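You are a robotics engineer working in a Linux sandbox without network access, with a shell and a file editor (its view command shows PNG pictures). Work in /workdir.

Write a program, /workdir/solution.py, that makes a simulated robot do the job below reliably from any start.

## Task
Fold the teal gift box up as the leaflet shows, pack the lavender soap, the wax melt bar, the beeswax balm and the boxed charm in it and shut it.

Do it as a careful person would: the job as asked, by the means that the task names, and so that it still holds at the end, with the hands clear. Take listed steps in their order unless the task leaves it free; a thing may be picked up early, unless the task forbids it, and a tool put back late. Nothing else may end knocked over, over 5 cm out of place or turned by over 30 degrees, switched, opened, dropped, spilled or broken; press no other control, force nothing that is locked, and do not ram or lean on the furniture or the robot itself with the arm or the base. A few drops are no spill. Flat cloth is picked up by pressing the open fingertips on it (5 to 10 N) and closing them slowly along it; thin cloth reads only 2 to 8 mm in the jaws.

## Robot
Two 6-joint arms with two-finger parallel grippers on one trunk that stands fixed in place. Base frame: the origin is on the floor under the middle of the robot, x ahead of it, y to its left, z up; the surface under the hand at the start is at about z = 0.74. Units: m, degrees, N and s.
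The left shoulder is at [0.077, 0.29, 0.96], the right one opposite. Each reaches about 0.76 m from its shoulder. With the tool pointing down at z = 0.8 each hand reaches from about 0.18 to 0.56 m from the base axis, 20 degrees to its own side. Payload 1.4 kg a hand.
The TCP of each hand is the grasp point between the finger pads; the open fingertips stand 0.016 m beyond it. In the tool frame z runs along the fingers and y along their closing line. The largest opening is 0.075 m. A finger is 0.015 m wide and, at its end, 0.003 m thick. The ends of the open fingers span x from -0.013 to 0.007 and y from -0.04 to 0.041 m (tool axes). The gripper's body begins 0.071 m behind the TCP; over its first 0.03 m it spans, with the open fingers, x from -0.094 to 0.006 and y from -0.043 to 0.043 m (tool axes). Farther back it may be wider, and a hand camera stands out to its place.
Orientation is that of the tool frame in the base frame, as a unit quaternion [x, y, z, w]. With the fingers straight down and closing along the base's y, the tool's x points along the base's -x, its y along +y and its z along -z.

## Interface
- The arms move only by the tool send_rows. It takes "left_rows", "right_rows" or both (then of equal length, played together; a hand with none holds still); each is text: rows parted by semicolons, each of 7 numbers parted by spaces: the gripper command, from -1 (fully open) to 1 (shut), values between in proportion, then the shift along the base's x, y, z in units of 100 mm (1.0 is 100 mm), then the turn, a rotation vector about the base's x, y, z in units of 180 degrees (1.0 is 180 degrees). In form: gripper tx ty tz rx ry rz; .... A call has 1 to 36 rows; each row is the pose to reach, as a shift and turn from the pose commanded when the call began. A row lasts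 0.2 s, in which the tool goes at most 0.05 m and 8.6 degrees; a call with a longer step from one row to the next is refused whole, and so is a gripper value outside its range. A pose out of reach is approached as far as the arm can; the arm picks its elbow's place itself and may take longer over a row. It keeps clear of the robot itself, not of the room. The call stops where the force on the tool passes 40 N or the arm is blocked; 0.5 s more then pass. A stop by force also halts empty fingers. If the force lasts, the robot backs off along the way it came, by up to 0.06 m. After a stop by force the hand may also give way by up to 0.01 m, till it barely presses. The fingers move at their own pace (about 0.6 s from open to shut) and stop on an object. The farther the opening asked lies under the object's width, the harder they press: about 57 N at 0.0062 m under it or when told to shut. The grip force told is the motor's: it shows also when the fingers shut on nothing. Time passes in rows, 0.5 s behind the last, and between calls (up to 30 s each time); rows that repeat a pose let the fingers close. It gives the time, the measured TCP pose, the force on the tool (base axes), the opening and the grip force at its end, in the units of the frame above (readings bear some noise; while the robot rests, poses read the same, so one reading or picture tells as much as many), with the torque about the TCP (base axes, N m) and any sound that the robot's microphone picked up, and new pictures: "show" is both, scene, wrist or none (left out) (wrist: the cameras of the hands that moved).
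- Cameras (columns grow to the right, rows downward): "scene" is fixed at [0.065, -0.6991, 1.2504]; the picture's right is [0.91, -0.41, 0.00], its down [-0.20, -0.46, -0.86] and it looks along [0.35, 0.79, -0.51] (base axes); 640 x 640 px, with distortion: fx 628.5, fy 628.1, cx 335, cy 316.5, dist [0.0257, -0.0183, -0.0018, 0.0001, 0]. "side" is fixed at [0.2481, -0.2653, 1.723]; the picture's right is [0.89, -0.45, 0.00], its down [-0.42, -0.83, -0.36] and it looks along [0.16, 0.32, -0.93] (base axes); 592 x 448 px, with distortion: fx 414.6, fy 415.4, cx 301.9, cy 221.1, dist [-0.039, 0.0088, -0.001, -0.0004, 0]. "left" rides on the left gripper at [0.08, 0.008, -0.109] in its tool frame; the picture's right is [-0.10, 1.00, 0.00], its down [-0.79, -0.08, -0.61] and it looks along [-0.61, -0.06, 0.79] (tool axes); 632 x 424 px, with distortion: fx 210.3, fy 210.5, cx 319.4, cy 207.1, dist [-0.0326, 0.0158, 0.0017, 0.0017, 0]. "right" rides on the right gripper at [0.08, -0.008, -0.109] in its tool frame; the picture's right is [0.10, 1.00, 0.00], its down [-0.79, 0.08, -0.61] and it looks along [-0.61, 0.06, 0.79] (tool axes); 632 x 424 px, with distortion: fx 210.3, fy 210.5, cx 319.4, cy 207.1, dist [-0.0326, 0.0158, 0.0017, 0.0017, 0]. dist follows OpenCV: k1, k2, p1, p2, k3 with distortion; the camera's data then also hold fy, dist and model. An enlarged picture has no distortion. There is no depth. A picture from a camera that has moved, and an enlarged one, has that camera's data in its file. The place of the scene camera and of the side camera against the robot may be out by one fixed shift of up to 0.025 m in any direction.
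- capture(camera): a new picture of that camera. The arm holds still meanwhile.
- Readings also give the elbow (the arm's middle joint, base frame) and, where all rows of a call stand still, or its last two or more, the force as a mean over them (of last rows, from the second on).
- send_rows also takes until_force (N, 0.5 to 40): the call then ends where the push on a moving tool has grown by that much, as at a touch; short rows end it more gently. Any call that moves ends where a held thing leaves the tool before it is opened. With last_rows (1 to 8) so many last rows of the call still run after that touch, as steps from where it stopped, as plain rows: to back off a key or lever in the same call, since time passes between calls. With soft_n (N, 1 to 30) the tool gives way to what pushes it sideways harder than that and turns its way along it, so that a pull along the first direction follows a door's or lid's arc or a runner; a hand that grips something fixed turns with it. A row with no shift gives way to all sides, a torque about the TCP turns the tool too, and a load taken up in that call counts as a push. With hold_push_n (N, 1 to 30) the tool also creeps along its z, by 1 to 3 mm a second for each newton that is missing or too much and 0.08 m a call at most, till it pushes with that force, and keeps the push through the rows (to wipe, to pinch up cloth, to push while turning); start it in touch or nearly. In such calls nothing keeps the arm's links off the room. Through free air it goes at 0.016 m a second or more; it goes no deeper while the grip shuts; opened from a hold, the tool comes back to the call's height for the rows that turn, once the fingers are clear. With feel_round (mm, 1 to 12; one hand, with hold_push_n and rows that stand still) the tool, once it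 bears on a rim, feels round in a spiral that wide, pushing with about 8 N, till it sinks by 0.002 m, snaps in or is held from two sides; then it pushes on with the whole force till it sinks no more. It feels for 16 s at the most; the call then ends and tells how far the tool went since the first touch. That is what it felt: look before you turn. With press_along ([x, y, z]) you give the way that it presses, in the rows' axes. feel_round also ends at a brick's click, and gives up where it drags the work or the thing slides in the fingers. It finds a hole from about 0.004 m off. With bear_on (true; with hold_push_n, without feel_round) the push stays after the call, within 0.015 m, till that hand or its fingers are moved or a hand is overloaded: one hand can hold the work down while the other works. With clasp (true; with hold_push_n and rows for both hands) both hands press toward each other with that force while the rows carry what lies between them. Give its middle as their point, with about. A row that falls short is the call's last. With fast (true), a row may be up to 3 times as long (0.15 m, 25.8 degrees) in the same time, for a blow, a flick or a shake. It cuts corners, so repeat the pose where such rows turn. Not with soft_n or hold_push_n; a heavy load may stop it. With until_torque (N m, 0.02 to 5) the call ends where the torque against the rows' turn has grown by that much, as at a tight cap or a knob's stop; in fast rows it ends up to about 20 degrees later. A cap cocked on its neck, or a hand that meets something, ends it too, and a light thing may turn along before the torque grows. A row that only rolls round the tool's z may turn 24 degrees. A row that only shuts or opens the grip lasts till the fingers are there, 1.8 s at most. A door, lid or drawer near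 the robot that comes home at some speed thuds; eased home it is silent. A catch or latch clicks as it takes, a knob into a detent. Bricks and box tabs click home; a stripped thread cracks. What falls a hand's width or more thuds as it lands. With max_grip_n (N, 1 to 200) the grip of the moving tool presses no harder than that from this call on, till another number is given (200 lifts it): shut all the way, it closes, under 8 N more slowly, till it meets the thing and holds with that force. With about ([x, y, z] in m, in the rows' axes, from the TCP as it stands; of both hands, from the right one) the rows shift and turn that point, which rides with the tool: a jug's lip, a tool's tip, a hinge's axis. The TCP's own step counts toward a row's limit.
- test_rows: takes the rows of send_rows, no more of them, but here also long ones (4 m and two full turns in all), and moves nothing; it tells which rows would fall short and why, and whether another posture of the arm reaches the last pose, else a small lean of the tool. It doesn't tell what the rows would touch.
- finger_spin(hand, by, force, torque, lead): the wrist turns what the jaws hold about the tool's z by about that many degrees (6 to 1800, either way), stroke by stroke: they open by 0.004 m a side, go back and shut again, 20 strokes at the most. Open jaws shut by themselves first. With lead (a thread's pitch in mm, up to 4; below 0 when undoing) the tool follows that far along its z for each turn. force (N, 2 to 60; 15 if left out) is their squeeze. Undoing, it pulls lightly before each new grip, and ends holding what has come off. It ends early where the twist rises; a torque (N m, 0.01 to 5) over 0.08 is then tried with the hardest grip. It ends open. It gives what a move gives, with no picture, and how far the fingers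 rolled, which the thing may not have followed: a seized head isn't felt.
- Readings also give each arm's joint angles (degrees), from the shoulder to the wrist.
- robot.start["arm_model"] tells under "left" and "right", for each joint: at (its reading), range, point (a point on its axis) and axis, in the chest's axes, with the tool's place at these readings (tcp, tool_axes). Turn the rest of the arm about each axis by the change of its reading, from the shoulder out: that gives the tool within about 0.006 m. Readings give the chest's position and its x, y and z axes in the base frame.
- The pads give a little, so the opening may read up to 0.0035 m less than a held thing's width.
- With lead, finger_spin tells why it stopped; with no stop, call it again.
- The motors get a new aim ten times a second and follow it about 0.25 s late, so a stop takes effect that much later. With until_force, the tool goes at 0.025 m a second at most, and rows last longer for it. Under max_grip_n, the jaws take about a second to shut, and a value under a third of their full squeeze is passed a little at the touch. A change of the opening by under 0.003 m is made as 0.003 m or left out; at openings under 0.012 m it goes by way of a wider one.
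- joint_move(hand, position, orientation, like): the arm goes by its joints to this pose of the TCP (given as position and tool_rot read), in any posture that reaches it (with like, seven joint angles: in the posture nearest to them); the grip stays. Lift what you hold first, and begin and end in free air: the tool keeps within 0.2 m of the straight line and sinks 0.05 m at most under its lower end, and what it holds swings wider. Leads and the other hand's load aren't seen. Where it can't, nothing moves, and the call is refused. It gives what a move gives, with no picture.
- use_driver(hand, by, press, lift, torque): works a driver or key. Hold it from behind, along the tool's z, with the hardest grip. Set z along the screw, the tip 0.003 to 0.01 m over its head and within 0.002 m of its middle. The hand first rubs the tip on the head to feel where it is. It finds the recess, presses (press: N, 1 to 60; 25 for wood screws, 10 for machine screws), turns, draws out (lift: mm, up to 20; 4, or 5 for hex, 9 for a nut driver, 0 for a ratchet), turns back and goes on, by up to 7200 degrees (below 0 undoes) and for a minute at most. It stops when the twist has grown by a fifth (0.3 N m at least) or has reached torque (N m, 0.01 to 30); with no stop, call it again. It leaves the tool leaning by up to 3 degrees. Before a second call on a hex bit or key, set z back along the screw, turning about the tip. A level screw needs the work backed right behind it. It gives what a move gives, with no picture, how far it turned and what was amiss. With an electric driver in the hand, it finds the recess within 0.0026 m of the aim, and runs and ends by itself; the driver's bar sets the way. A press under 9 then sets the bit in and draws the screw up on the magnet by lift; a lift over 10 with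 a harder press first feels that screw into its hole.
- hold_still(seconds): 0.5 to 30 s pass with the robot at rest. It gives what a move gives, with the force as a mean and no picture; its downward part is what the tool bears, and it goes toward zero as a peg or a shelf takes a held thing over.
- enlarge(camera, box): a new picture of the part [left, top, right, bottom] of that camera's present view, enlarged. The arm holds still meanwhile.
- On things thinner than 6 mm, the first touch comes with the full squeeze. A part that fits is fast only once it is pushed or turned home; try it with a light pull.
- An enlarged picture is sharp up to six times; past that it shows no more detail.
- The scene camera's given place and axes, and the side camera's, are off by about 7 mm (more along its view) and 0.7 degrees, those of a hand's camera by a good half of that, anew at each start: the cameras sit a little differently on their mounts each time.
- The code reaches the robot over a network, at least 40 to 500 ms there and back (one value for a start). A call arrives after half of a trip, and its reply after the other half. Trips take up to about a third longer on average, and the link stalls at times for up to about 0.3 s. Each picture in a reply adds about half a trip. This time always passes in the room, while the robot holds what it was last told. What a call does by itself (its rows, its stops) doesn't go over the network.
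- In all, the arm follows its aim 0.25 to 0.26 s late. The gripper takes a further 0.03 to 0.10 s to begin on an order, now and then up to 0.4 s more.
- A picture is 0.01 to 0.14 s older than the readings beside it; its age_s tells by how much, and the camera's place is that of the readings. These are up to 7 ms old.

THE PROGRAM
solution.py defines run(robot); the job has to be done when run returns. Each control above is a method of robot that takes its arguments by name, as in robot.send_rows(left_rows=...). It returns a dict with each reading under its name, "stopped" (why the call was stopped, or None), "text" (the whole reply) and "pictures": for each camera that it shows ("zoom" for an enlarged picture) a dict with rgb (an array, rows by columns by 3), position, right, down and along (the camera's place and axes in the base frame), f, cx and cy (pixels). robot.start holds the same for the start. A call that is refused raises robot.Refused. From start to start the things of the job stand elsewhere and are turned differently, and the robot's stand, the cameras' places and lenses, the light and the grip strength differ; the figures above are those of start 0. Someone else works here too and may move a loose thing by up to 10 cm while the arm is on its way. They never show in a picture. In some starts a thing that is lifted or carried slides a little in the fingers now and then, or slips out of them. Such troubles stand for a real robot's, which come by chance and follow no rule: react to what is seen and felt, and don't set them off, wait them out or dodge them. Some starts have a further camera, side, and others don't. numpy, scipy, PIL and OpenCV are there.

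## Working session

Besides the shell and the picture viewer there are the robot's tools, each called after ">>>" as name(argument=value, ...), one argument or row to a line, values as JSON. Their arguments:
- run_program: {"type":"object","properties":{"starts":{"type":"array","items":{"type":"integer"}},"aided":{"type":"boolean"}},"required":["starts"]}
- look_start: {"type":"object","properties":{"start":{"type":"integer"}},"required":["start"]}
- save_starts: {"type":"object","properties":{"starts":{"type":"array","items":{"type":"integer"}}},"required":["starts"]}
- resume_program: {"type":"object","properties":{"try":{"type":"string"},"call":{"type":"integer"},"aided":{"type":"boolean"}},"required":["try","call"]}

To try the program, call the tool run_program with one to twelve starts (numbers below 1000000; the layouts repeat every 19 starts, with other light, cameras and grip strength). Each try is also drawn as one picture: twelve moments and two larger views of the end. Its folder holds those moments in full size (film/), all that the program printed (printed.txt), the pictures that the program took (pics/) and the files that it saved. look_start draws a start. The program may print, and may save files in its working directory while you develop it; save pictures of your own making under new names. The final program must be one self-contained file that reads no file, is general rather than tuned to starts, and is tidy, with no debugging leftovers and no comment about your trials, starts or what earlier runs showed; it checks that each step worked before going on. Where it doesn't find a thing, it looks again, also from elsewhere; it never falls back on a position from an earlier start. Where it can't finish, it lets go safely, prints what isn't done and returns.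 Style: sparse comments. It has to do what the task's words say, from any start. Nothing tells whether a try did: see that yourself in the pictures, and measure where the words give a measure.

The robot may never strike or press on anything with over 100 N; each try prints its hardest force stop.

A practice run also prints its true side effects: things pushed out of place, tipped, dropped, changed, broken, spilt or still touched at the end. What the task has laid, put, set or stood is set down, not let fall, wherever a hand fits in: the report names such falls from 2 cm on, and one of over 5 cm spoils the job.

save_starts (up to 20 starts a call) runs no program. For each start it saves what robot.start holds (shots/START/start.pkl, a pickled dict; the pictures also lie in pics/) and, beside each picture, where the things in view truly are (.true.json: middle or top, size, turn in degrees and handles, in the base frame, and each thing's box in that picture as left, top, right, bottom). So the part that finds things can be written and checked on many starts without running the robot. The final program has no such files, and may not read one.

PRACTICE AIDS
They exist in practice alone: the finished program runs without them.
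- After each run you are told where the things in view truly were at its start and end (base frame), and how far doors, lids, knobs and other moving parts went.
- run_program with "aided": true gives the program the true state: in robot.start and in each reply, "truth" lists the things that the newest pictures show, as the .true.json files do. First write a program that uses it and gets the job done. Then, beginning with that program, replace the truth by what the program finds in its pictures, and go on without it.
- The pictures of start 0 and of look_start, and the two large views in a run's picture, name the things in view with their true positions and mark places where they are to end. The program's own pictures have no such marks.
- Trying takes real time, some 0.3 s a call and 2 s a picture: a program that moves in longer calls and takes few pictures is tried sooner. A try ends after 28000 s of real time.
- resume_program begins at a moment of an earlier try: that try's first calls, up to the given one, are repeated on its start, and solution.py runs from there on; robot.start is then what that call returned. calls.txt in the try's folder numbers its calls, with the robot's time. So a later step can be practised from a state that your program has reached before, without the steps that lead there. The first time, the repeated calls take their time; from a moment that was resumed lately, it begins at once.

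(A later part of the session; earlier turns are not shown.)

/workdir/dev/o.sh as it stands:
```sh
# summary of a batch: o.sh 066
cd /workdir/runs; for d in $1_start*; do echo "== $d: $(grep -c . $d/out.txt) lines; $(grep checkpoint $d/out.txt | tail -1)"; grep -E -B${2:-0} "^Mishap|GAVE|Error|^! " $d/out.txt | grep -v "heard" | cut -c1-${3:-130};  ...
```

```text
truly, at the end (base frame, m): teal gift box middle [0.364, 0.216, 0.741], turned -162.0 degrees; lavender soap middle [0.33, 0.174, 0.752], turned -161.0 degrees; teal gift box inside top [0.365, 0.214, 0.743], turned -162.0 degrees; wax melt bar middle [0.389, 0.253, 0.751], turned 20.0 degrees; beeswax balm middle [0.42, -0.009, 0.749], turned 154.0 degrees; boxed charm middle [0.313, 0.223, 0.751], turned 17.0 degrees; teal gift box wall top middle [0.341, 0.285, 0.787], turned to 79.8 degrees (shut 90.0, open 0.0); teal gift box inner wall middle [0.342, 0.282, 0.766], turned to 99.2 degrees (shut 90.0, open 0.0); teal gift box front wall middle [0.34, 0.288, 0.764], turned to 89.5 degrees (shut 90.0, open 0.0); teal gift box left front ear middle [0.4, 0.305, 0.764], turned to 89.6 degrees (shut 90.0, open 0.0); teal gift box right side middle [0.278, 0.187, 0.764], turned to 91.1 degrees (shut 90.0, open 0.0); teal gift box left side middle [0.451, 0.244, 0.764], turned to 90.4 degrees (shut 90.0, open 0.0); teal gift box right back ear middle [0.325, 0.126, 0.763], turned to 92.5 degrees (shut 90.0, open 0.0); teal gift box left back ear middle [0.45, 0.166, 0.764], turned to 88.3 degrees (shut 90.0, open 0.0); teal gift box back wall middle [0.395, 0.122, 0.747], turned to 13.3 degrees (shut 90.0, open 0.0); teal gift box lid flap middle [0.449, -0.04, 0.795], turned to 52.0 degrees (shut 90.0, open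 0.0)
truly, parts that move: teal gift box right side turns from 90 (shut) to 0 (open) degrees: 0 at the start, 0 to 159.8 on the way, 91.1 at the end; teal gift box right front ear turns from 90 (shut) to 0 (open) degrees: -0 at the start, -75.7 to 143.2 on the way, 89.6 at the end; teal gift box right back ear turns from 90 (shut) to 0 (open) degrees: 0 at the start, -75.7 to 159.7 on the way, 92.5 at the end; teal gift box left back ear turns from 90 (shut) to 0 (open) degrees: 0 at the start, -75.4 to 154.7 on the way, 88.3 at the end; teal gift box front wall turns from 90 (shut) to 0 (open) degrees: -0 at the start, -0 to 90.6 on the way, 89.5 at the end; teal gift box left side turns from 90 (shut) to 0 (open) degrees: 0 at the start, 0 to 159.7 on the way, 90.4 at the end; teal gift box wall top turns from 90 (shut) to 0 (open) degrees: -0 at the start, -0 to 97.9 on the way, 79.8 at the end; teal gift box back wall turns from 90 (shut) to 0 (open) degrees: -0 at the start, -1 to 90.6 on the way, 13.3 at the end

start 71: the program ran to its end; ended at 1217 s after 608 calls; force stops 0; side effects: none; picture: runs/086_start71/film.png
truly, at the start (base frame, m): teal gift box middle [0.39, -0.075, 0.741], turned 121.0 degrees; lavender soap middle [0.35, 0.122, 0.749], turned 35.0 degrees; teal gift box inside top [0.388, -0.076, 0.743], turned 121.0 degrees; wax melt bar middle [0.276, 0.219, 0.748], turned 133.0 degrees; beeswax balm middle [0.405, -0.414, 0.749], turned 173.0 degrees; boxed charm middle [0.376, -0.304, 0.748], turned -64.0 degrees; teal gift box left lid wing middle [0.274, -0.265, 0.741], turned to 0.0 degrees (shut 90.0, open 0.0); teal gift box left back ear middle [0.363, -0.224, 0.741], turned to 0.0 degrees (shut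 90.0, open 0.0); teal gift box lid middle [0.224, -0.174, 0.741], turned to -0.0 degrees (shut 90.0, open 0.0); teal gift box back wall middle [0.304, -0.126, 0.741], turned to -0.0 degrees (shut 90.0, open 0.0); teal gift box right side middle [0.332, 0.023, 0.741], turned to 0.0 degrees (shut 90.0, open 0.0); teal gift box right back ear middle [0.247, -0.028, 0.741], turned to 0.0 degrees (shut 90.0, open 0.0); teal gift box left side middle [0.448, -0.174, 0.741], turned to 0.0 degrees (shut 90.0, open 0.0); teal gift box lid flap middle [0.147, -0.219, 0.741], turned to -0.0 degrees (shut 90.0, open 0.0); teal gift box right front ear middle [0.419, 0.075, 0.741], turned to -0.0 degrees (shut 90.0, open 0.0); teal gift box right lid wing middle [0.168, -0.086, 0.741], turned to 0.0 degrees (shut 90.0, open 0.0)
truly, at the end (base frame, m): teal gift box middle [0.382, 0.029, 0.741], turned 180.0 degrees; teal gift box inside top [0.382, 0.027, 0.743], turned 180.0 degrees; teal gift box wall top middle [0.382, 0.103, 0.787], turned to 80.0 degrees (shut 90.0, open 0.0); teal gift box right front ear middle [0.32, 0.103, 0.763], turned to 89.6 degrees (shut 90.0, open 0.0); teal gift box front wall middle [0.382, 0.106, 0.764], turned to 89.5 degrees (shut 90.0, open 0.0); teal gift box inner wall middle [0.382, 0.099, 0.766], turned to 99.0 degrees (shut 90.0, open 0.0); teal gift box lid flap middle [0.382, 0.094, 0.769], turned to 86.8 degrees (shut 90.0, open 0.0); teal gift box left front ear middle [0.445, 0.102, 0.764], turned to 89.6 degrees (shut 90.0, open 0.0); teal gift box back wall middle [0.382, -0.049, 0.764], turned to 87.2 degrees (shut 90.0, open 0.0); teal gift box left back ear middle [0.448, -0.045, 0.764], turned to 89.4 degrees (shut 90.0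, open 0.0); teal gift box lid middle [0.382, 0.022, 0.787], turned to 92.7 degrees (shut 90.0, open 0.0); teal gift box right side middle [0.291, 0.029, 0.764], turned to 91.3 degrees (shut 90.0, open 0.0); teal gift box right lid wing middle [0.298, 0.025, 0.77], turned to 100.4 degrees (shut 90.0, open 0.0); teal gift box left side middle [0.473, 0.029, 0.764], turned to 90.3 degrees (shut 90.0, open 0.0)
truly, parts that move: teal gift box left lid wing turns from 90 (shut) to 0 (open) degrees: 0 at the start, 0 to 171.8 on the way, 98.9 at the end; teal gift box left back ear turns from 90 (shut) to 0 (open) degrees: 0 at the start, -75.5 to 156.2 on the way, 89.4 at the end; teal gift box lid turns from 90 (shut) to 0 (open) degrees: -0 at the start, -0.7 to 92.7 on the way, 92.7 at the end; teal gift box back wall turns from 90 (shut) to 0 (open) degrees: -0 at the start, -1 to 90.6 on the way, 87.2 at the end; teal gift box right side turns from 90 (shut) to 0 (open) degrees: 0 at the start, 0 to 159.7 on the way, 91.3 at the end; teal gift box right back ear turns from 90 (shut) to 0 (open) degrees: 0 at the start, -75.4 to 153.5 on the way, 89.4 at the end; teal gift box left side turns from 90 (shut) to 0 (open) degrees: 0 at the start, 0 to 159.8 on the way, 90.3 at the end; teal gift box lid flap turns from 90 (shut) to 0 (open) degrees: -0 at the start, -0 to 108.9 on the way, 86.8 at the end

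start 72: the program ran to its end; ended at 1251 s after 613 calls; force stops 1, the hardest at 40 N; side effects: none; picture: runs/086_start72/film.png
truly, at the start (base frame, m): teal gift box middle [0.397, 0.058, 0.741], turned -101.0 degrees; lavender soap middle [0.335, 0.296, 0.749], turned 76.0 degrees; teal gift box inside top [0.399, 0.058, 0.743], turned -101.0 degrees; wax melt bar middle [0.584, 0.235, 0.748], turned -92.0 degrees; beeswax balm middle [0.302, -0.153, 0.749], turned -6.0 degrees; boxed charm middle [0.344, -0.28, 0.748], turned -56.0 degrees; teal gift box right side middle [0.376, -0.054, 0.741], turned to -0.0 degrees (shut 90.0, open 0.0); teal gift box right front ear middle [0.276, -0.034, 0.741], turned to 0.0 degrees (shut 90.0, open 0.0); teal gift box right back ear middle [0.472, -0.072, 0.741], turned to 0.0 degrees (shut 90.0, open 0.0); teal gift box left front ear middle [0.318, 0.19, 0.741], turned to 0.0 degrees (shut 90.0, open 0.0); teal gift box front wall middle [0.299, 0.077, 0.741], turned to 0.0 degrees (shut 90.0, open 0.0); teal gift box inner wall middle [0.249, 0.087, 0.741], turned to 0.0 degrees (shut 90.0, open 0.0); teal gift box wall top middle [0.274, 0.082, 0.741], turned to 0.0 degrees (shut 90.0, open 0.0); teal gift box left side middle [0.418, 0.171, 0.741], turned to -0.0 degrees (shut 90.0, open 0.0); teal gift box back wall middle [0.495, 0.04, 0.741], turned to 0.0 degrees (shut 90.0, open 0.0); teal gift box right lid wing middle [0.57, -0.081, 0.742], turned to 0.0 degrees (shut 90.0, open 0.0)
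truly, at the end (base frame, m): teal gift box middle [0.382, 0.015, 0.741], turned 179.0 degrees; teal gift box inside top [0.382, 0.013, 0.743], turned 179.0 degrees; boxed charm middle [0.346, 0.045, 0.751], turned -1.0 degrees; teal gift box wall top middle [0.383, 0.089, 0.787], turned to 80.0 degrees (shut 90.0, open 0.0); teal gift box front wall middle [0.383, 0.092, 0.764], turned to 89.5 degrees (shut 90.0, open 0.0); teal gift box inner wall middle [0.383, 0.085, 0.766], turned to 99.0 degrees (shut 90.0, open 0.0); teal gift box lid flap middle [0.383, 0.08, 0.769], turned to 86.9 degrees (shut 90.0, open 0.0); teal gift box back wall middle [0.381, -0.063, 0.764], turned to 87.2 degrees (shut 90.0, open 0.0); teal gift box right back ear middle [0.315, -0.057, 0.764], turned to 89.4 degrees (shut 90.0, open 0.0); teal gift box lid middle [0.382, 0.008, 0.787], turned to 92.6 degrees (shut 90.0, open 0.0); teal gift box right side middle [0.291, 0.017, 0.764], turned to 90.4 degrees (shut 90.0, open 0.0); teal gift box right lid wing middle [0.298, 0.012, 0.77], turned to 100.4 degrees (shut 90.0, open 0.0); teal gift box left side middle [0.473, 0.014, 0.764], turned to 90.2 degrees (shut 90.0, open 0.0)
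truly, parts that move: teal gift box right side turns from 90 (shut) to 0 (open) degrees: -0 at the start, -0 to 159.2 on the way, 90.4 at the end; teal gift box right front ear turns from 90 (shut) to 0 (open) degrees: 0 at the start, -73.9 to 136.5 on the way, 89.6 at the end; teal gift box right back ear turns from 90 (shut) to 0 (open) degrees: 0 at the start, -73.9 to 153.2 on the way, 89.4 at the end; teal gift box left front ear turns from 90 (shut) to 0 (open) degrees: 0 at the start, -76.3 to 142 on the way, 89.6 at the end; teal gift box front wall turns from 90 (shut) to 0 (open) degrees: 0 at the start, 0 to 90.6 on the way, 89.5 at the end; teal gift box inner wall turns from 90 (shut) to 0 (open) degrees: 0 at the start, 0 to 111.1 on the way, 99 at the end; teal gift box wall top turns from 90 (shut) to 0 (open) degrees: 0 at the start, 0 to 97.6 on the way, 80 at the end; teal gift box left side turns from 90 (shut) to 0 (open) degrees: -0 at the start, -0 to 160 on the way, 90.2 at the end

start 73: the program ran to its end; ended at 1237 s after 640 calls; force stops 0; side effects: none; picture: runs/086_start73/film.png
truly, at the start (base frame, m): teal gift box middle [0.451, 0.058, 0.741], turned -82.0 degrees; lavender soap middle [0.328, 0.288, 0.749], turned -68.0 degrees; teal gift box inside top [0.452, 0.058, 0.743], turned -82.0 degrees; wax melt bar middle [0.422, 0.271, 0.748], turned 2.0 degrees; beeswax balm middle [0.467, -0.134, 0.749], turned 49.0 degrees; boxed charm middle [0.282, -0.126, 0.748], turned -81.0 degrees; teal gift box right front ear middle [0.366, -0.069, 0.741], turned to -0.0 degrees (shut 90.0, open 0.0); teal gift box left front ear middle [0.334, 0.156, 0.741], turned to -0.0 degrees (shut 90.0, open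 0.0); teal gift box inner wall middle [0.301, 0.037, 0.741], turned to 0.0 degrees (shut 90.0, open 0.0); teal gift box wall top middle [0.327, 0.04, 0.741], turned to -0.0 degrees (shut 90.0, open 0.0); teal gift box front wall middle [0.352, 0.044, 0.741], turned to -0.0 degrees (shut 90.0, open 0.0); teal gift box left side middle [0.435, 0.171, 0.741], turned to 0.0 degrees (shut 90.0, open 0.0); teal gift box right side middle [0.467, -0.055, 0.741], turned to 0.0 degrees (shut 90.0, open 0.0); teal gift box left back ear middle [0.532, 0.184, 0.741], turned to 0.0 degrees (shut 90.0, open 0.0); teal gift box right back ear middle [0.564, -0.041, 0.741], turned to 0.0 degrees (shut 90.0, open 0.0); teal gift box back wall middle [0.549, 0.072, 0.741], turned to -0.0 degrees (shut 90.0, open 0.0)
truly, at the end (base frame, m): teal gift box middle [0.381, 0.039, 0.741], turned 180.0 degrees; beeswax balm middle [0.411, 0.012, 0.752], turned 49.0 degrees; teal gift box wall top middle [0.382, 0.113, 0.787], turned to 79.5 degrees (shut 90.0, open 0.0); teal gift box right front ear middle [0.319, 0.113, 0.764], turned to 89.6 degrees (shut 90.0, open 0.0); teal gift box front wall middle [0.382, 0.116, 0.764], turned to 89.5 degrees (shut 90.0, open 0.0); teal gift box inner wall middle [0.382, 0.109, 0.766], turned to 99.5 degrees (shut 90.0, open 0.0); teal gift box lid flap middle [0.382, 0.105, 0.768], turned to 86.6 degrees (shut 90.0, open 0.0); teal gift box lid middle [0.381, 0.032, 0.786], turned to 93.0 degrees (shut 90.0, open 0.0); teal gift box right side middle [0.29, 0.039, 0.764], turned to 90.1 degrees (shut 90.0, open 0.0); teal gift box right lid wing middle [0.296, 0.035, 0.769], turned to 95.4 degrees (shut 90.0, open 0.0); teal gift box back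 wall middle [0.381, -0.038, 0.764], turned to 87.2 degrees (shut 90.0, open 0.0); teal gift box right back ear middle [0.315, -0.034, 0.764], turned to 89.4 degrees (shut 90.0, open 0.0); teal gift box left side middle [0.473, 0.039, 0.764], turned to 90.1 degrees (shut 90.0, open 0.0)
truly, parts that move: teal gift box right front ear turns from 90 (shut) to 0 (open) degrees: -0 at the start, -72.9 to 135.7 on the way, 89.6 at the end; teal gift box left front ear turns from 90 (shut) to 0 (open) degrees: -0 at the start, -73.1 to 140.3 on the way, 89.6 at the end; teal gift box inner wall turns from 90 (shut) to 0 (open) degrees: 0 at the start, 0 to 109.4 on the way, 99.5 at the end; teal gift box wall top turns from 90 (shut) to 0 (open) degrees: -0 at the start, -0 to 97.4 on the way, 79.5 at the end; teal gift box front wall turns from 90 (shut) to 0 (open) degrees: -0 at the start, -0 to 90.8 on the way, 89.5 at the end; teal gift box left side turns from 90 (shut) to 0 (open) degrees: 0 at the start, 0 to 159 on the way, 90.1 at the end; teal gift box right side turns from 90 (shut) to 0 (open) degrees: 0 at the start, 0 to 158.9 on the way, 90.1 at the end; teal gift box left back ear turns from 90 (shut) to 0 (open) degrees: 0 at the start, -73.1 to 165.3 on the way, 89.4 at the end

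start 74: the program ran to its end; ended at 1223 s after 619 calls; force stops 0; side effects: none; picture: runs/086_start74/film.png
truly, at the start (base frame, m): teal gift box middle [0.385, -0.099, 0.741], turned -98.0 degrees; lavender soap middle [0.408, 0.215, 0.749], turned 133.0 degrees; teal gift box inside top [0.386, -0.099, 0.743], turned -98.0 degrees; wax melt bar middle [0.526, 0.164, 0.748], turned -101.0 degrees; beeswax balm middle [0.377, -0.405, 0.749], turned 98.0 degrees; boxed charm middle [0.496, -0.374, 0.748], turned 131.0 degrees; teal gift box left front ear middle [0.3, 0.028, 0.741], turned to -0.0 degrees (shut 90.0, open 0.0); teal gift box wall top middle [0.261, -0.081, 0.741], turned to -0.0 degrees (shut 90.0, open 0.0); teal gift box inner wall middle [0.235, -0.077, 0.741], turned to 0.0 degrees (shut 90.0, open 0.0); teal gift box front wall middle [0.286, -0.085, 0.741], turned to -0.0 degrees (shut 90.0, open 0.0); teal gift box left side middle [0.401, 0.014, 0.741], turned to 0.0 degrees (shut 90.0, open 0.0); teal gift box left back ear middle [0.498, 0.0, 0.741], turned to 0.0 degrees (shut 90.0, open 0.0); teal gift box right front ear middle [0.268, -0.197, 0.741], turned to -0.0 degrees (shut 90.0, open 0.0); teal gift box back wall middle [0.483, -0.113, 0.741], turned to -0.0 degrees (shut 90.0, open 0.0); teal gift box right side middle [0.368, -0.212, 0.741], turned to 0.0 degrees (shut 90.0, open 0.0); teal gift box left lid wing middle [0.593, -0.024, 0.741], turned to 0.0 degrees (shut 90.0, open 0.0)
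truly, at the end (base frame, m): teal gift box middle [0.385, 0.025, 0.741], turned 180.0 degrees; teal gift box inside top [0.385, 0.023, 0.743], turned 180.0 degrees; teal gift box wall top middle [0.385, 0.099, 0.787], turned to 79.7 degrees (shut 90.0, open 0.0); teal gift box right front ear middle [0.322, 0.099, 0.764], turned to 89.6 degrees (shut 90.0, open 0.0); teal gift box front wall middle [0.385, 0.102, 0.764], turned to 89.5 degrees (shut 90.0, open 0.0); teal gift box inner wall middle [0.385, 0.095, 0.766], turned to 99.2 degrees (shut 90.0, open 0.0); teal gift box lid flap middle [0.385, 0.09, 0.768], turned to 86.8 degrees (shut 90.0, open 0.0); teal gift box right back ear middle [0.318, -0.048, 0.764], turned to 89.4 degrees (shut 90.0, open 0.0); teal gift box back wall middle [0.384, -0.053, 0.764], turned to 87.2 degrees (shut 90.0, open 0.0); teal gift box lid middle [0.385, 0.018, 0.787], turned to 92.7 degrees (shut 90.0, open 0.0); teal gift box right side middle [0.293, 0.025, 0.764], turned to 90.2 degrees (shut 90.0, open 0.0); teal gift box right lid wing middle [0.301, 0.021, 0.77], turned to 100.5 degrees (shut 90.0, open 0.0); teal gift box left back ear middle [0.45, -0.049, 0.764], turned to 89.4 degrees (shut 90.0, open 0.0); teal gift box left lid wing middle [0.468, 0.021, 0.77], turned to 100.9 degrees (shut 90.0, open 0.0); teal gift box left side middle [0.476, 0.025, 0.764], turned to 90.2 degrees (shut 90.0, open 0.0)
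truly, parts that move: teal gift box left front ear turns from 90 (shut) to 0 (open) degrees: -0 at the start, -74.3 to 141.2 on the way, 89.6 at the end; teal gift box wall top turns from 90 (shut) to 0 (open) degrees: -0 at the start, -0 to 97.4 on the way, 79.7 at the end; teal gift box inner wall turns from 90 (shut) to 0 (open) degrees: 0 at the start, 0 to 104.8 on the way, 99.2 at the end; teal gift box front wall turns from 90 (shut) to 0 (open) degrees: -0 at the start, -0 to 90.6 on the way, 89.5 at the end; teal gift box left side turns from 90 (shut) to 0 (open) degrees: 0 at the start, 0 to 159.4 on the way, 90.2 at the end; teal gift box left back ear turns from 90 (shut) to 0 (open) degrees: 0 at the start, -74.2 to 166.8 on the way, 89.4 at the end; teal gift box right front ear turns from 90 (shut) to 0 (open) degrees: -0 at the start, -73.8 to 138.6 on the way, 89.6 at the end; teal gift box back wall turns from 90 (shut) to 0 (open) degrees: -0 at the start, -0.8 to 90.7 on the way, 87.2 at the end

start 75: the program ran to its end; ended at 1323 s after 621 calls; force stops 0; side effects: none; picture: runs/086_start75/film.png
truly, at the start (base frame, m): teal gift box middle [0.355, -0.111, 0.741], turned -101.0 degrees; lavender soap middle [0.336, 0.12, 0.749], turned 60.0 degrees; teal gift box inside top [0.357, -0.112, 0.743], turned -101.0 degrees; wax melt bar middle [0.526, 0.078, 0.748], turned -99.0 degrees; beeswax balm middle [0.238, -0.351, 0.749], turned -151.0 degrees; boxed charm middle [0.493, -0.354, 0.748], turned 60.0 degrees; teal gift box left front ear middle [0.277, 0.02, 0.741], turned to -0.0 degrees (shut 90.0, open 0.0); teal gift box left side middle [0.377, 0.001, 0.741], turned to 0.0 degrees (shut 90.0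, open 0.0); teal gift box front wall middle [0.257, -0.092, 0.741], turned to -0.0 degrees (shut 90.0, open 0.0); teal gift box wall top middle [0.232, -0.087, 0.741], turned to -0.0 degrees (shut 90.0, open 0.0); teal gift box inner wall middle [0.207, -0.082, 0.741], turned to 0.0 degrees (shut 90.0, open 0.0); teal gift box right back ear middle [0.43, -0.242, 0.741], turned to 0.0 degrees (shut 90.0, open 0.0); teal gift box right side middle [0.333, -0.223, 0.741], turned to 0.0 degrees (shut 90.0, open 0.0); teal gift box left back ear middle [0.474, -0.019, 0.741], turned to 0.0 degrees (shut 90.0, open 0.0); teal gift box right front ear middle [0.233, -0.203, 0.741], turned to -0.0 degrees (shut 90.0, open 0.0); teal gift box right lid wing middle [0.527, -0.251, 0.741], turned to 0.0 degrees (shut 90.0, open 0.0)
truly, at the end (base frame, m): teal gift box middle [0.385, 0.033, 0.741], turned 179.0 degrees; wax melt bar middle [0.415, 0.065, 0.751], turned -1.0 degrees; teal gift box wall top middle [0.387, 0.107, 0.787], turned to 79.5 degrees (shut 90.0, open 0.0); teal gift box right front ear middle [0.324, 0.108, 0.764], turned to 89.6 degrees (shut 90.0, open 0.0); teal gift box front wall middle [0.387, 0.11, 0.764], turned to 89.5 degrees (shut 90.0, open 0.0); teal gift box inner wall middle [0.387, 0.103, 0.766], turned to 99.5 degrees (shut 90.0, open 0.0); teal gift box lid flap middle [0.387, 0.098, 0.768], turned to 86.7 degrees (shut 90.0, open 0.0); teal gift box back wall middle [0.383, -0.044, 0.764], turned to 87.2 degrees (shut 90.0, open 0.0); teal gift box right back ear middle [0.317, -0.039, 0.764], turned to 89.4 degrees (shut 90.0, open 0.0); teal gift box lid middle [0.385, 0.026, 0.786], turned to 92.8 degrees (shut 90.0, open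 0.0); teal gift box right side middle [0.294, 0.035, 0.764], turned to 90.0 degrees (shut 90.0, open 0.0); teal gift box right lid wing middle [0.301, 0.031, 0.77], turned to 99.8 degrees (shut 90.0, open 0.0); teal gift box left back ear middle [0.45, -0.042, 0.764], turned to 89.4 degrees (shut 90.0, open 0.0); teal gift box left lid wing middle [0.469, 0.027, 0.77], turned to 100.0 degrees (shut 90.0, open 0.0); teal gift box left side middle [0.477, 0.031, 0.764], turned to 90.0 degrees (shut 90.0, open 0.0)
truly, parts that move: teal gift box left front ear turns from 90 (shut) to 0 (open) degrees: -0 at the start, -73.4 to 143.9 on the way, 89.6 at the end; teal gift box left side turns from 90 (shut) to 0 (open) degrees: 0 at the start, 0 to 159.1 on the way, 90 at the end; teal gift box front wall turns from 90 (shut) to 0 (open) degrees: -0 at the start, -0 to 90.8 on the way, 89.5 at the end; teal gift box wall top turns from 90 (shut) to 0 (open) degrees: -0 at the start, -0.1 to 97.4 on the way, 79.5 at the end; teal gift box inner wall turns from 90 (shut) to 0 (open) degrees: 0 at the start, 0 to 110 on the way, 99.5 at the end; teal gift box right back ear turns from 90 (shut) to 0 (open) degrees: 0 at the start, -74.8 to 153.9 on the way, 89.4 at the end; teal gift box right side turns from 90 (shut) to 0 (open) degrees: 0 at the start, 0 to 159.5 on the way, 90 at the end; teal gift box left back ear turns from 90 (shut) to 0 (open) degrees: 0 at the start, -73.4 to 160.6 on the way, 89.4 at the end
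```

```bash
cd /workdir; sh dev/o.sh 086 0 110 | grep -v " end \|^--" | head -50; sed -n '/checkpoint raise_back/,$p' runs/086_start70/out.txt | grep -v " look \|^Mishap" | cut -c1-120 | grep -v "sight.* 0\.[345][0-9]* \[ *-\?[0-9][0-9][0-9]*\." | head -70
```

```text
== 086_start60: 215 lines; checkpoint shut_lid call 633 t 1261.7
== 086_start66: 216 lines; checkpoint shut_lid call 616 t 1469.3
Mishap: the fingers have missed an item
== 086_start67: 220 lines; checkpoint shut_lid call 634 t 1280.3
Mishap: the fingers have missed an item
== 086_start68: 205 lines; checkpoint shut_lid call 609 t 1175.6
== 086_start69: 210 lines; checkpoint shut_lid call 617 t 1355.5
== 086_start70: 407 lines; checkpoint raise_back call 520 t 1208.7
! 434 stopped in row 2 (right hand): the force on the tool passed its limit at 40 N (the reading 
Mishap: stopped in row 2 (right hand): the force on the tool passed its limit at 40 N (the readings are from a
Mishap: the fingers have missed an item
Mishap: not everything lies in the box
! 749 stopped in row 6 (left hand): the held thing left the tool; the commanded pose is now the  
Mishap: stopped in row 6 (left hand): the held thing left the tool; the commanded pose is now the measured one
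Mishap: the beeswax balm is not seen
! 884 stopped in row 4 (left hand): the held thing left the tool; the commanded pose is now the  
Mishap: stopped in row 4 (left hand): the held thing left the tool; the commanded pose is now the measured one
Mishap: the beeswax balm is not seen
Mishap: the beeswax balm is not seen
Mishap: the beeswax balm is not seen
GAVE UP pack
== 086_start71: 208 lines; checkpoint shut_lid call 606 t 1183.5
== 086_start72: 215 lines; checkpoint shut_lid call 611 t 1218.5
! 385 stopped in row 3 (right hand): the force on the tool passed its limit at 40 N (the reading 
Mishap: stopped in row 3 (right hand): the force on the tool passed its limit at 40 N (the readings are from a
== 086_start73: 222 lines; checkpoint shut_lid call 638 t 1204.7
! 398 stopped in row 3 (left hand): the held thing left the tool; the commanded pose is now the  
Mishap: the lid does not go down
== 086_start74: 211 lines; checkpoint shut_lid call 617 t 1189.4
Mishap: the left lid wing has not stayed folded
== 086_start75: 217 lines; checkpoint shut_lid call 619 t 1289.9
Mishap: the lid does not go down
checkpoint raise_back call 520 t 1208.7
520 shift lavender soap left Carry 1.0 [ 0.34 -0.01  0.74]
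522   sight lavender soap 0.94 [-4.  8.  1.]
527   gripped 0.0436
530   held 0.78 8
537   sight lavender soap 0.96 [-1. -3.  0.]
537 shift wax melt bar left Draw 0.53 [0.31 0.15 0.74]
540   sight wax melt bar 0.46 [-3.  0. -1.]
542   sight wax melt bar 0.77 [-6.  4.  0.]
542 shift wax melt bar left Draw 0.53 [0.31 0.15 0.74]
545   sight wax melt bar 0.46 [-3. -1. -2.]
547   sight wax melt bar 0.77 [-6.  4.  0.]
547 shift wax melt bar left Draw 0.53 [0.31 0.15 0.74]
550   sight wax melt bar 0.43 [-2. -1.  1.]
552   sight wax melt bar 0.77 [-6.  4.  0.]
552 shift wax melt bar left Draw 0.53 [0.31 0.15 0.74]
555   sight wax melt bar 0.44 [-3. -1. -1.]
557   sight wax melt bar 0.77 [-5.  5.  0.]
557 shift wax melt bar left Draw 0.53 [0.31 0.15 0.74]
560   sight wax melt bar 0.46 [-3. -1. -2.]
562   sight wax melt bar 0.77 [-5.  4.  0.]
562 shift wax melt bar left Draw 0.53 [0.31 0.15 0.74]
565   sight wax melt bar 0.47 [-3. -1. -2.]
567   sight wax melt bar 0.77 [-6.  4.  1.]
567 shift boxed charm right Carry 1.0 [0.34 0.05 0.74]
569   sight boxed charm 0.88 [ 2. -9.  0.]
574   gripped 0.0356
577   held 0.53 6
584   sight boxed charm 0.9 [ 3. -4. -1.]
584 shift beeswax balm right Carry 0.64 [ 0.33 -0.37  0.74]
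586   sight beeswax balm 0.81 [-1. -6. 86.]
591   gripped 0.0
592 mishap [0.383, 0.021, 0.741] 179.0 0 bwl=40 lfp=59 llwg=101 rlwg=101
617 studied 6 
617 shift wax melt bar left Draw 0.53 [0.31 0.15 0.74]
620   sight wax melt bar 0.46 [-4. -1. -2.]
622   sight wax melt bar 0.77 [-6.  4.  0.]
622 shift wax melt bar left Draw 0.53 [0.31 0.15 0.74]
625   sight wax melt bar 0.43 [-3. -1. -2.]
627   sight wax melt bar 0.77 [-6.  4.  0.]
627 shift wax melt bar left Draw 0.53 [0.31 0.15 0.74]
630   sight wax melt bar 0.44 [-3. -1. -2.]
632   sight wax melt bar 0.77 [-5.  4.  0.]
632 shift wax melt bar left Draw 0.53 [0.31 0.15 0.74]
635   sight wax melt bar 0.45 [-3. -1.  0.]
637   sight wax melt bar 0.77 [-6.  4.  0.]
637 shift wax melt bar left Draw 0.53 [0.31 0.15 0.74]
640   sight wax melt bar 0.43 [-3. -1.  1.]
642   sight wax melt bar 0.77 [-5.  5.  0.]
642 shift wax melt bar left Draw 0.53 [0.31 0.15 0.74]
645   sight wax melt bar 0.46 [-3. -1. -2.]
647   sight wax melt bar 0.77 [-6.  4.  0.]
647 shift beeswax balm right Carry 0.69 [ 0.33 -0.32  0.74]
649   sight beeswax balm 0.75 [-1. -7. 84.]
649 shift beeswax balm right Draw -0.14 [ 0.28 -0.24  0.74]
652   sight beeswax balm 0.72 [-1. -6. 84.]
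659   sight beeswax balm 0.74 [-1. -7. 85.]
659 shift beeswax balm right Carry 0.26 [ 0.42 -0.01  0.74]
661   sight beeswax balm 0.8 [ 2. -6. 85.]
666   gripped 0.0464
669   held 0.6 2
676   sight beeswax balm 0.78 [-1. -2. 25.]
678   sight lavender soap 0.94 [-6.  6.  1.]
678   sight boxed charm 0.72 [-6.  8. -1.]
678   sight wax melt bar 0.77 [-6.  4.  0.]
680   sight beeswax balm 0.76 [-3. -7. 26.]
681 mishap [0.335, 0.305, 0.741] -162.0 0 bwl=12
705 studied 4 
705 shift wax melt bar left Draw 0.08 [0.22 0.08 0.74]
708   sight wax melt bar 0.85 [-3. -1.  0.]
```

```bash
cd /workdir/dev; wc -l p*.py x_dev.py; cat bx.sh; cat go.sh; cat p8_items.py
```

```text
    84 p1_geom.py
   120 p2_arm.py
    32 p3_body.py
    92 p4_box.py
   256 p5_rig.py
   349 p6_see.py
   626 p7_fold.py
   286 p8_items.py
   406 p9_job.py
    82 x_dev.py
  2333 total
cd /workdir; python3 - "$1" <<'P'
import sys,os
parts=[open('dev/%s.py'%f).read() for f in ('p1_geom','p2_arm','p3_body','p4_box','p5_rig','p6_see','p7_fold','p8_items','p9_job','x_dev',sys.argv[1]) if os.path.exists('dev/%s.py'%f)]
s='\n'.join(parts); compile(s,'s','exec'); open('solution.py','w').write(s)
P
# go.sh 'python body of run(robot)'
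cd /workdir; printf 'def run(robot):\n%s\n' "$1" | sed '2,$s/^/    /' > dev/e20.py; sh dev/bx.sh e20

# Colours are logs of red and blue over green, less those of the table.
WHITE = -0.11, 0.27


def hues(view):
    """The picture's colours, with the card made to look like the table."""
    rgb = cv2.GaussianBlur(view.rgb, (0, 0), 0.6)
    ratios = np.log((rgb[..., ::2] + 12) / (rgb[..., 1:2] + 12))
    wood = (ratios[..., 0] > 0.03) & (ratios[..., 1] < -0.12)
    if wood.mean() < 0.02:
        return np.zeros_like(ratios)
    plain = cv2.erode(np.float32(view.teal < 0.07), np.ones((3, 3)))
    return (ratios - np.median(ratios[wood], 0)) * plain[..., None]


class Item:
    """A block or tin with a white label; its frame is at the middle of its underside, x along its length."""

    def __init__(self, size, corner, label, colour, slot):
        self.size, self.corner, self.label = MM * np.array(size), MM * corner, MM * np.array(label)
        self.colour, self.slot = np.array(colour), slot
        self.core = self.size[:2] / 2 - self.corner
        self.round = 2 * corner == size[0]

    def offsets(self, points):
        """For each point, its distance beyond the outline and the way out."""
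        out = points - np.clip(points, -self.core, self.core)
        return np.linalg.norm(out, axis=1, keepdims=True) - self.corner, unit(out)

    def outline(self):
        bearings = np.radians(np.arange(5, 360, 10))
        far = np.c_[np.cos(bearings), np.sin(bearings)] * self.size[:2] * 0.72
        beyond, out = self.offsets(far)
        return far - beyond * out, out

    def seen(self, view, colours, poses, points, out):
        """The colours at points of the top; those beyond a side that faces the camera are taken on the ground."""
        eyes = np.einsum('nji,nj->ni', poses[:, :3, :3], view.pose[:3, 3] - poses[:, :3, 3])
        heights = self.size[2] * (((eyes[:, None, :2] - points) * out).sum(2) <= 0)
        local = np.dstack([np.broadcast_to(points, (len(poses), *points.shape)), heights])
        return view.sample(colours, view.project(local @ poses[:, :3, :3].transpose(0, 2, 1) + poses[:, None, :3, 3]))

    def likeness(self, view, colours, poses, pitch):
        """The correlation of the picture with the item's pattern, at each pose."""
        spans = [np.arange(pitch / 2, half + 0.011, pitch) for half in self.size[:2] / 2]
        points = np.array(list(itertools.product(*(np.r_[-span, span] for span in spans))))
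        beyond, out = self.offsets(points)
        on_label = (np.abs(points) < self.label / 2).all(1, keepdims=True)
        expected = np.where(on_label, WHITE, self.colour) * (beyond < 0)
        seen = self.seen(view, colours, poses, points, out * (beyond > 0))
        expected, seen = expected - expected.mean(0), seen - seen.mean(1, keepdims=True)
        power = (expected ** 2).sum()
        return (seen * expected).sum((1, 2)) / np.sqrt(power * np.maximum((seen ** 2).sum((1, 2)), 0.25 * power))

    def proof(self, view, colours, pose):
        """The likeness, provided that the border differs from the label in the right way."""
        points, out = self.outline()
        score = self.likeness(view, colours, pose[None], 0.002)[0]
        image = np.log(view.rgb[..., 0] + 12) if self.round else colours
        border, label = (self.seen(view, image, pose[None], ring, 0 * out)[0] for ring in (points - 0.0025 * out, points / 2))
        if self.round:
            paler = np.percentile(label, 70) - np.percentile(border, 30)
            return (score - 0.12) * (paler > 0.17 or score > 0.86)
        tint, wanted = border.mean(0) - label.mean(0), self.colour - WHITE
        return score * (abs(heading(tint) - heading(wanted)) < 18 and tint @ wanted > 0.3 * wanted @ wanted)

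    def refined(self, view, colours, pose):
        for step in (3, 3, 2, 2, 1, 1, 0.5):
            moves = np.array([frame(MM * step * np.array([x, y, 0]), rz(2.5 * step * angle)) for x in (-1, 0, 1)
                              for y in (-1, 0, 1) for angle in ([0] if self.round else (-1, 0, 1))])
            pose = pose @ moves[self.likeness(view, colours, pose @ moves, 0.002).argmax()]
        return pose

    def seek(self, view, centre, span):
        """The proof and the pose of the best match within span of the centre, in that frame's plane."""
        colours, steps = hues(view), np.arange(-span, span + MM, 0.007)
        spots = np.array([(x, y, self.size[2]) for x in steps for y in steps])
        tops = carry(centre, spots)
        pale = view.sample(colours, view.project(tops).reshape(len(steps), -1, 2))[..., 1].ravel() > 0.08
        spots = spots[pale & (np.abs(tops[:, 0] - 0.47) < 0.32) & view.shows(tops)] * [1, 1, 0]
        if not len(spots):
            return 0.0, centre
        poses = np.array([centre @ np.array([frame(spot, rz(angle)) for spot in spots])
                          for angle in ([0] if self.round else range(-80, 90, 20))])
        scores = np.array([self.likeness(view, colours, row, 0.005) for row in poses])
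        found = []
        while not found or len(found) < 6 and scores.max() > 0.4:
            turned, k = np.unravel_index(scores.argmax(), scores.shape)
            scores[:, np.linalg.norm(spots - spots[k], axis=1) < 0.025] = -1
            pose = self.refined(view, colours, poses[turned, k])
            found.append((self.proof(view, colours, pose), pose))
        return max(found, key=lambda match: match[0])


ITEMS = {'lavender soap': Item((64, 44, 18), 4, (41, 38), (0.14, 0.57), (27, -36)),
         'wax melt bar': Item((70, 36, 17), 2, (53, 30), (0.38, -0.46), (-30, 34)),
         'boxed charm': Item((54, 36, 16), 2, (46, 30), (0.3, 0.36), (-30, -42)),
         'beeswax balm': Item((47, 47, 18), 23.5, (33, 30), WHITE, (27, 38))}
VANTAGES = [(x, y, pitch) for y in (0.27, 0.08, 0.42) for x, pitch in ((0.31, -8), (0.43, 12), (0.52, 28))] \
    + [(0.63, 0.3, 40), (0.6, 0.1, 40)]


def in_box(rig, name):
    outline = np.pad(ITEMS[name].outline()[0], ((0, 0), (0, 1)))
    x, y, _ = carry(invert(rig.box.pose) @ rig.things[name], outline).T
    return max(-x.min() - 0.061, x.max() - 0.074, np.abs(y).max() - 0.08) < 0.007 * (name in rig.seated)


def sight(rig, name, view, span):
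    """Seeks an item round its last place. Among the others in the box it stands out less than on the table."""
    last = rig.things.get(name)
    searches = [(frame([0.45, 0, TABLE]) if span > 0.3 else last, span, 0.6)]
    if last is not None and in_box(rig, name):
        searches.append((last, 0.014, 0.3))
    for centre, reach, least in searches:
        proof, pose = ITEMS[name].seek(view, centre, reach)
        rig.say('  sight', name, round(proof, 2), pose)
        if proof > least:
            on_base = PANELS['base'].covers(carry(invert(rig.box.pose), pose[None, :3, 3]))[0]
            rig.things[name] = frame([*pose[:2, 3], TABLE + CARD * on_base], pose[:3, :3])
            return True
    return False


def over_box(rig):
    return tool_at(frame(rig.box.at(-10, 0, 150) + 0.03 * X, DOWN @ ry(15)))


def search(rig, names, first=()):
    """Looks over the table from one place after another until it has seen these items."""
    missing = set(names)
    places = [(hand, tool_at(frame([x, y * SIGN[hand], 0.96], DOWN @ ry(-pitch))))
              for x, y, pitch in VANTAGES for hand in SIDES]
    for hand, aim in [*first, *places]:
        if missing and rig.joints(hand, [aim]):
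            go_over(rig, hand, aim)
            view = rig.view(hand)
            missing = {name for name in missing if not sight(rig, name, view, 0.58)}
    if missing:
        raise Trouble(f'the {min(missing)} is not seen')


class Carry:
    """Takes an item by its long sides from the start to the goal."""
    UNTOUCHED = 1,

    def __init__(self, item, start, goal, pitch, cost):
        R, self.item = DOWN @ ry(-pitch), item
        self.hold = frame([-R[0] @ [-0.002, 0, 0.008], 0, 0.0045 - R[2] @ fingertip(R, 0, 0)], R)
        self.width, self.start, self.goal, self.cost = item.size[1], start, goal, cost + abs(pitch - 12) / 120
        self.lift = 0.06 if max(start[2, 3], goal[2, 3]) > TABLE + MM else 0.04

    def aim(self, place, up=0.0, slack=None):
        return tool_at(frame(up * Z) @ place @ self.hold, 0.0 if slack is None else self.width + slack)

    def slack(self, place):
        return 0.01 if place[2, 3] > TABLE + MM else 0.027

    def keys(self):
        return [self.aim(place, up, self.slack(place)) for place in (self.start, self.goal) for up in (0.065, 0)]

    def holds(self, arm):
        return abs(arm.opening - self.width) < 0.005

    def set_down(self, rig, hand, place):
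        rig.move({hand: [self.aim(place, self.lift), self.aim(place, 0.022)]}, step=0.015)
        rig.settle(hand)
        rig.move({hand: [self.aim(place, 0.0005)]}, step=0.008, hold=2)
        rig.grip(hand, self.width + self.slack(place))
        rig.move({hand: [self.aim(place, 0.065, self.slack(place))]}, step=0.02, hold=2)

    def play(self, rig, hand):
        arm, slack = rig.arms[hand], self.slack(self.start)
        rig.move({hand: [self.aim(self.start, up, slack) for up in (0.065, 0.024)]}, step=0.02)
        rig.settle(hand)
        rig.move({hand: [self.aim(self.start, 0, slack)]}, step=0.012, hold=1)
        rig.seize(hand, 12)
        rig.say('  gripped', arm.opening)
        if not self.holds(arm):
            raise Trouble('the fingers have missed an item')
        try:
            rig.move({hand: [self.aim(self.start, self.lift)]}, step=0.02)
            rig.travel(hand, self.aim(self.goal, self.lift), hold=2)
            self.trim(rig, hand)
            self.set_down(rig, hand, self.goal)
        except Trouble:
            if self.holds(arm) and arm.width == 0:
                rig.rise(hand, max(0.005, self.aim(self.goal, self.lift).pose[2, 3] - arm.pose()[2, 3]))
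                rig.travel(hand, self.aim(self.start, self.lift))
                self.set_down(rig, hand, self.start)
            raise

    def trim(self, rig, hand):
        """Allows for where the item sits in the fingers and, over the box, for where that is."""
        view, arm = rig.view(hand), rig.arms[hand]
        if self.goal[2, 3] > TABLE + MM:
            before = rig.box.pose
            rig.disturb(0.003)
            rig.look(view)
            self.goal = rig.box.pose @ invert(before) @ self.goal
            view.pose = arm.pose() @ arm.mount
        slides = np.array([frame(MM * along * X) for along in range(-16, 17)])
        scores = self.item.likeness(view, hues(view), arm.pose() @ invert(self.hold) @ slides, 0.002)
        rig.say('  held', round(scores.max(), 2), scores.argmax() - 16)
        if scores.max() > 0.4:
            self.hold = invert(slides[scores.argmax()]) @ self.hold


def clearance(rig, name, point, boxes):
    """How far a point is from these places of the box, and from the other items."""
    card = np.vstack([box.balls()[:, :2] for box in boxes])
    covered = any(np.isfinite(card_depth(box.frames(), point + Z, point[None])) for box in boxes)
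    others = [np.linalg.norm(pose[:2, 3] - point[:2]) - 0.025 for thing, pose in rig.things.items() if thing != name]
    return 0.0 if covered else min([np.linalg.norm(card - point[:2], axis=1).min(), *others])


def plan_carry(rig, name, goals, pitches):
    """The goals are pairs of a place and its cost."""
    item, obstacles = ITEMS[name], rig.obstacles(without=name)
    starts = [rig.things[name] @ frame(R=rz(angle)) for angle in range(0, 360, 20 if item.round else 180)]
    return max((rated(rig, hand, Carry(item, start, goal, pitch, cost + abs(gap(start, goal)[5]) / 10), obstacles)
                for hand in SIDES for start in starts for goal, cost in goals for pitch in pitches),
               key=lambda plan: plan.score)


def awkwardness(rig, place):
    """How far a place on the table is from where a hand grips best."""
    reaches = np.array([np.linalg.norm(place[:2, 3] - arm.points[0][:2]) for arm in rig.arms.values()])
    return np.abs(reaches - 0.38).min() + ramp(place[0, 3], [0.18, 0.3], [0.9, 0])


def item_draws(rig, name):
    """For an item that lies too far or too near to be gripped: a push from behind it, or a drag by its top."""
    start, plans = rig.things[name], []
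    for bearing, length in itertools.product(range(0, 360, 20), (0.07, 0.11)):
        goal, way = frame(rz(bearing) @ X * length) @ start, start[:3, :3].T @ rz(bearing) @ X
        room = min(clearance(rig, name, point, [rig.box]) for point in np.linspace(start[:3, 3], goal[:3, 3], 5)[1:])
        awkward = awkwardness(rig, goal)
        if room > 0.04 and awkward < max(0.15, awkwardness(rig, start) - 0.015) and abs(goal[1, 3]) < 0.52:
            behind = 0.007 * Z - way * (0.012 + (ITEMS[name].outline()[0] @ way[:2]).max())
            for touch, weight, cost in ((behind, 1, 0), (ITEMS[name].size * Z, 4, 0.3)):
                plans += draws(rig, touch, weight, start, goal, awkward + cost, rig.obstacles(without=name))
    return plans


def plan_packing(rig, name):
    slot = frame(rig.box.at(*ITEMS[name].slot, CARD / MM), rz(wrap(heading(rig.box.way(Y)), 180)))
    plan = plan_carry(rig, name, [(slot, 0)], (12, 20))
    return plan if plan.score > 0.1 else None


def plan_aside(rig, name, boxes):
    """The best way to get an item clear of these places of the box, or else to where it can be gripped; None if none."""
    goals = []
    for sign in SIGN.values():
        spots = [np.array([x, sign * y, TABLE]) for x in np.arange(0.33, 0.54, 0.05) for y in np.arange(0.32, 0.53, 0.05)]
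        costs = [ramp(clearance(rig, name, spot, boxes), [0.05, 0.09, 0.12], [3, 0.15, 0]) + abs(spot[1]) / 2 - 0.2
                 for spot in spots]
        goals += [(frame(spots[k]), costs[k]) for k in np.argsort(costs)[:2]]
    plan = plan_carry(rig, name, goals, (-20, -10, 0, 12, 22, 32, 42))
    if plan.score < 0.2:
        plan = max([plan, *item_draws(rig, name)], key=lambda plan: plan.score)
    return plan if plan.score > -0.3 else None


def shift_item(rig, name, plan, packing=False):
    """Makes one move with the item, unless a last look from just above shows it somewhere else."""
    hand, stroke, before = plan.hand, plan.stroke, rig.things[name]
    rig.say('shift', name, hand, type(stroke).__name__, round(plan.score, 2), stroke.goal[:3, 3])
    make_way(rig, plan)
    rig.travel(hand, stroke.keys()[0], hold=2)
    if sight(rig, name, rig.view(hand), 0.12):
        moved = gap(before, rig.things[name])
        if np.linalg.norm(moved[:2]) > 0.02 or abs(moved[5]) > 0.25:
            return
        stroke.start = rig.things[name] @ invert(before) @ stroke.start
        if in_box(rig, name):
            rig.seated.add(name)
        stroke.play(rig, hand)
        rig.things[name] = stroke.goal
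        if in_box(rig, name):
            rig.seated.add(name)
        if sight(rig, name, rig.view(hand), 0.12):
            return
    search(rig, [name], [(hand, over_box(rig))] * packing)
```

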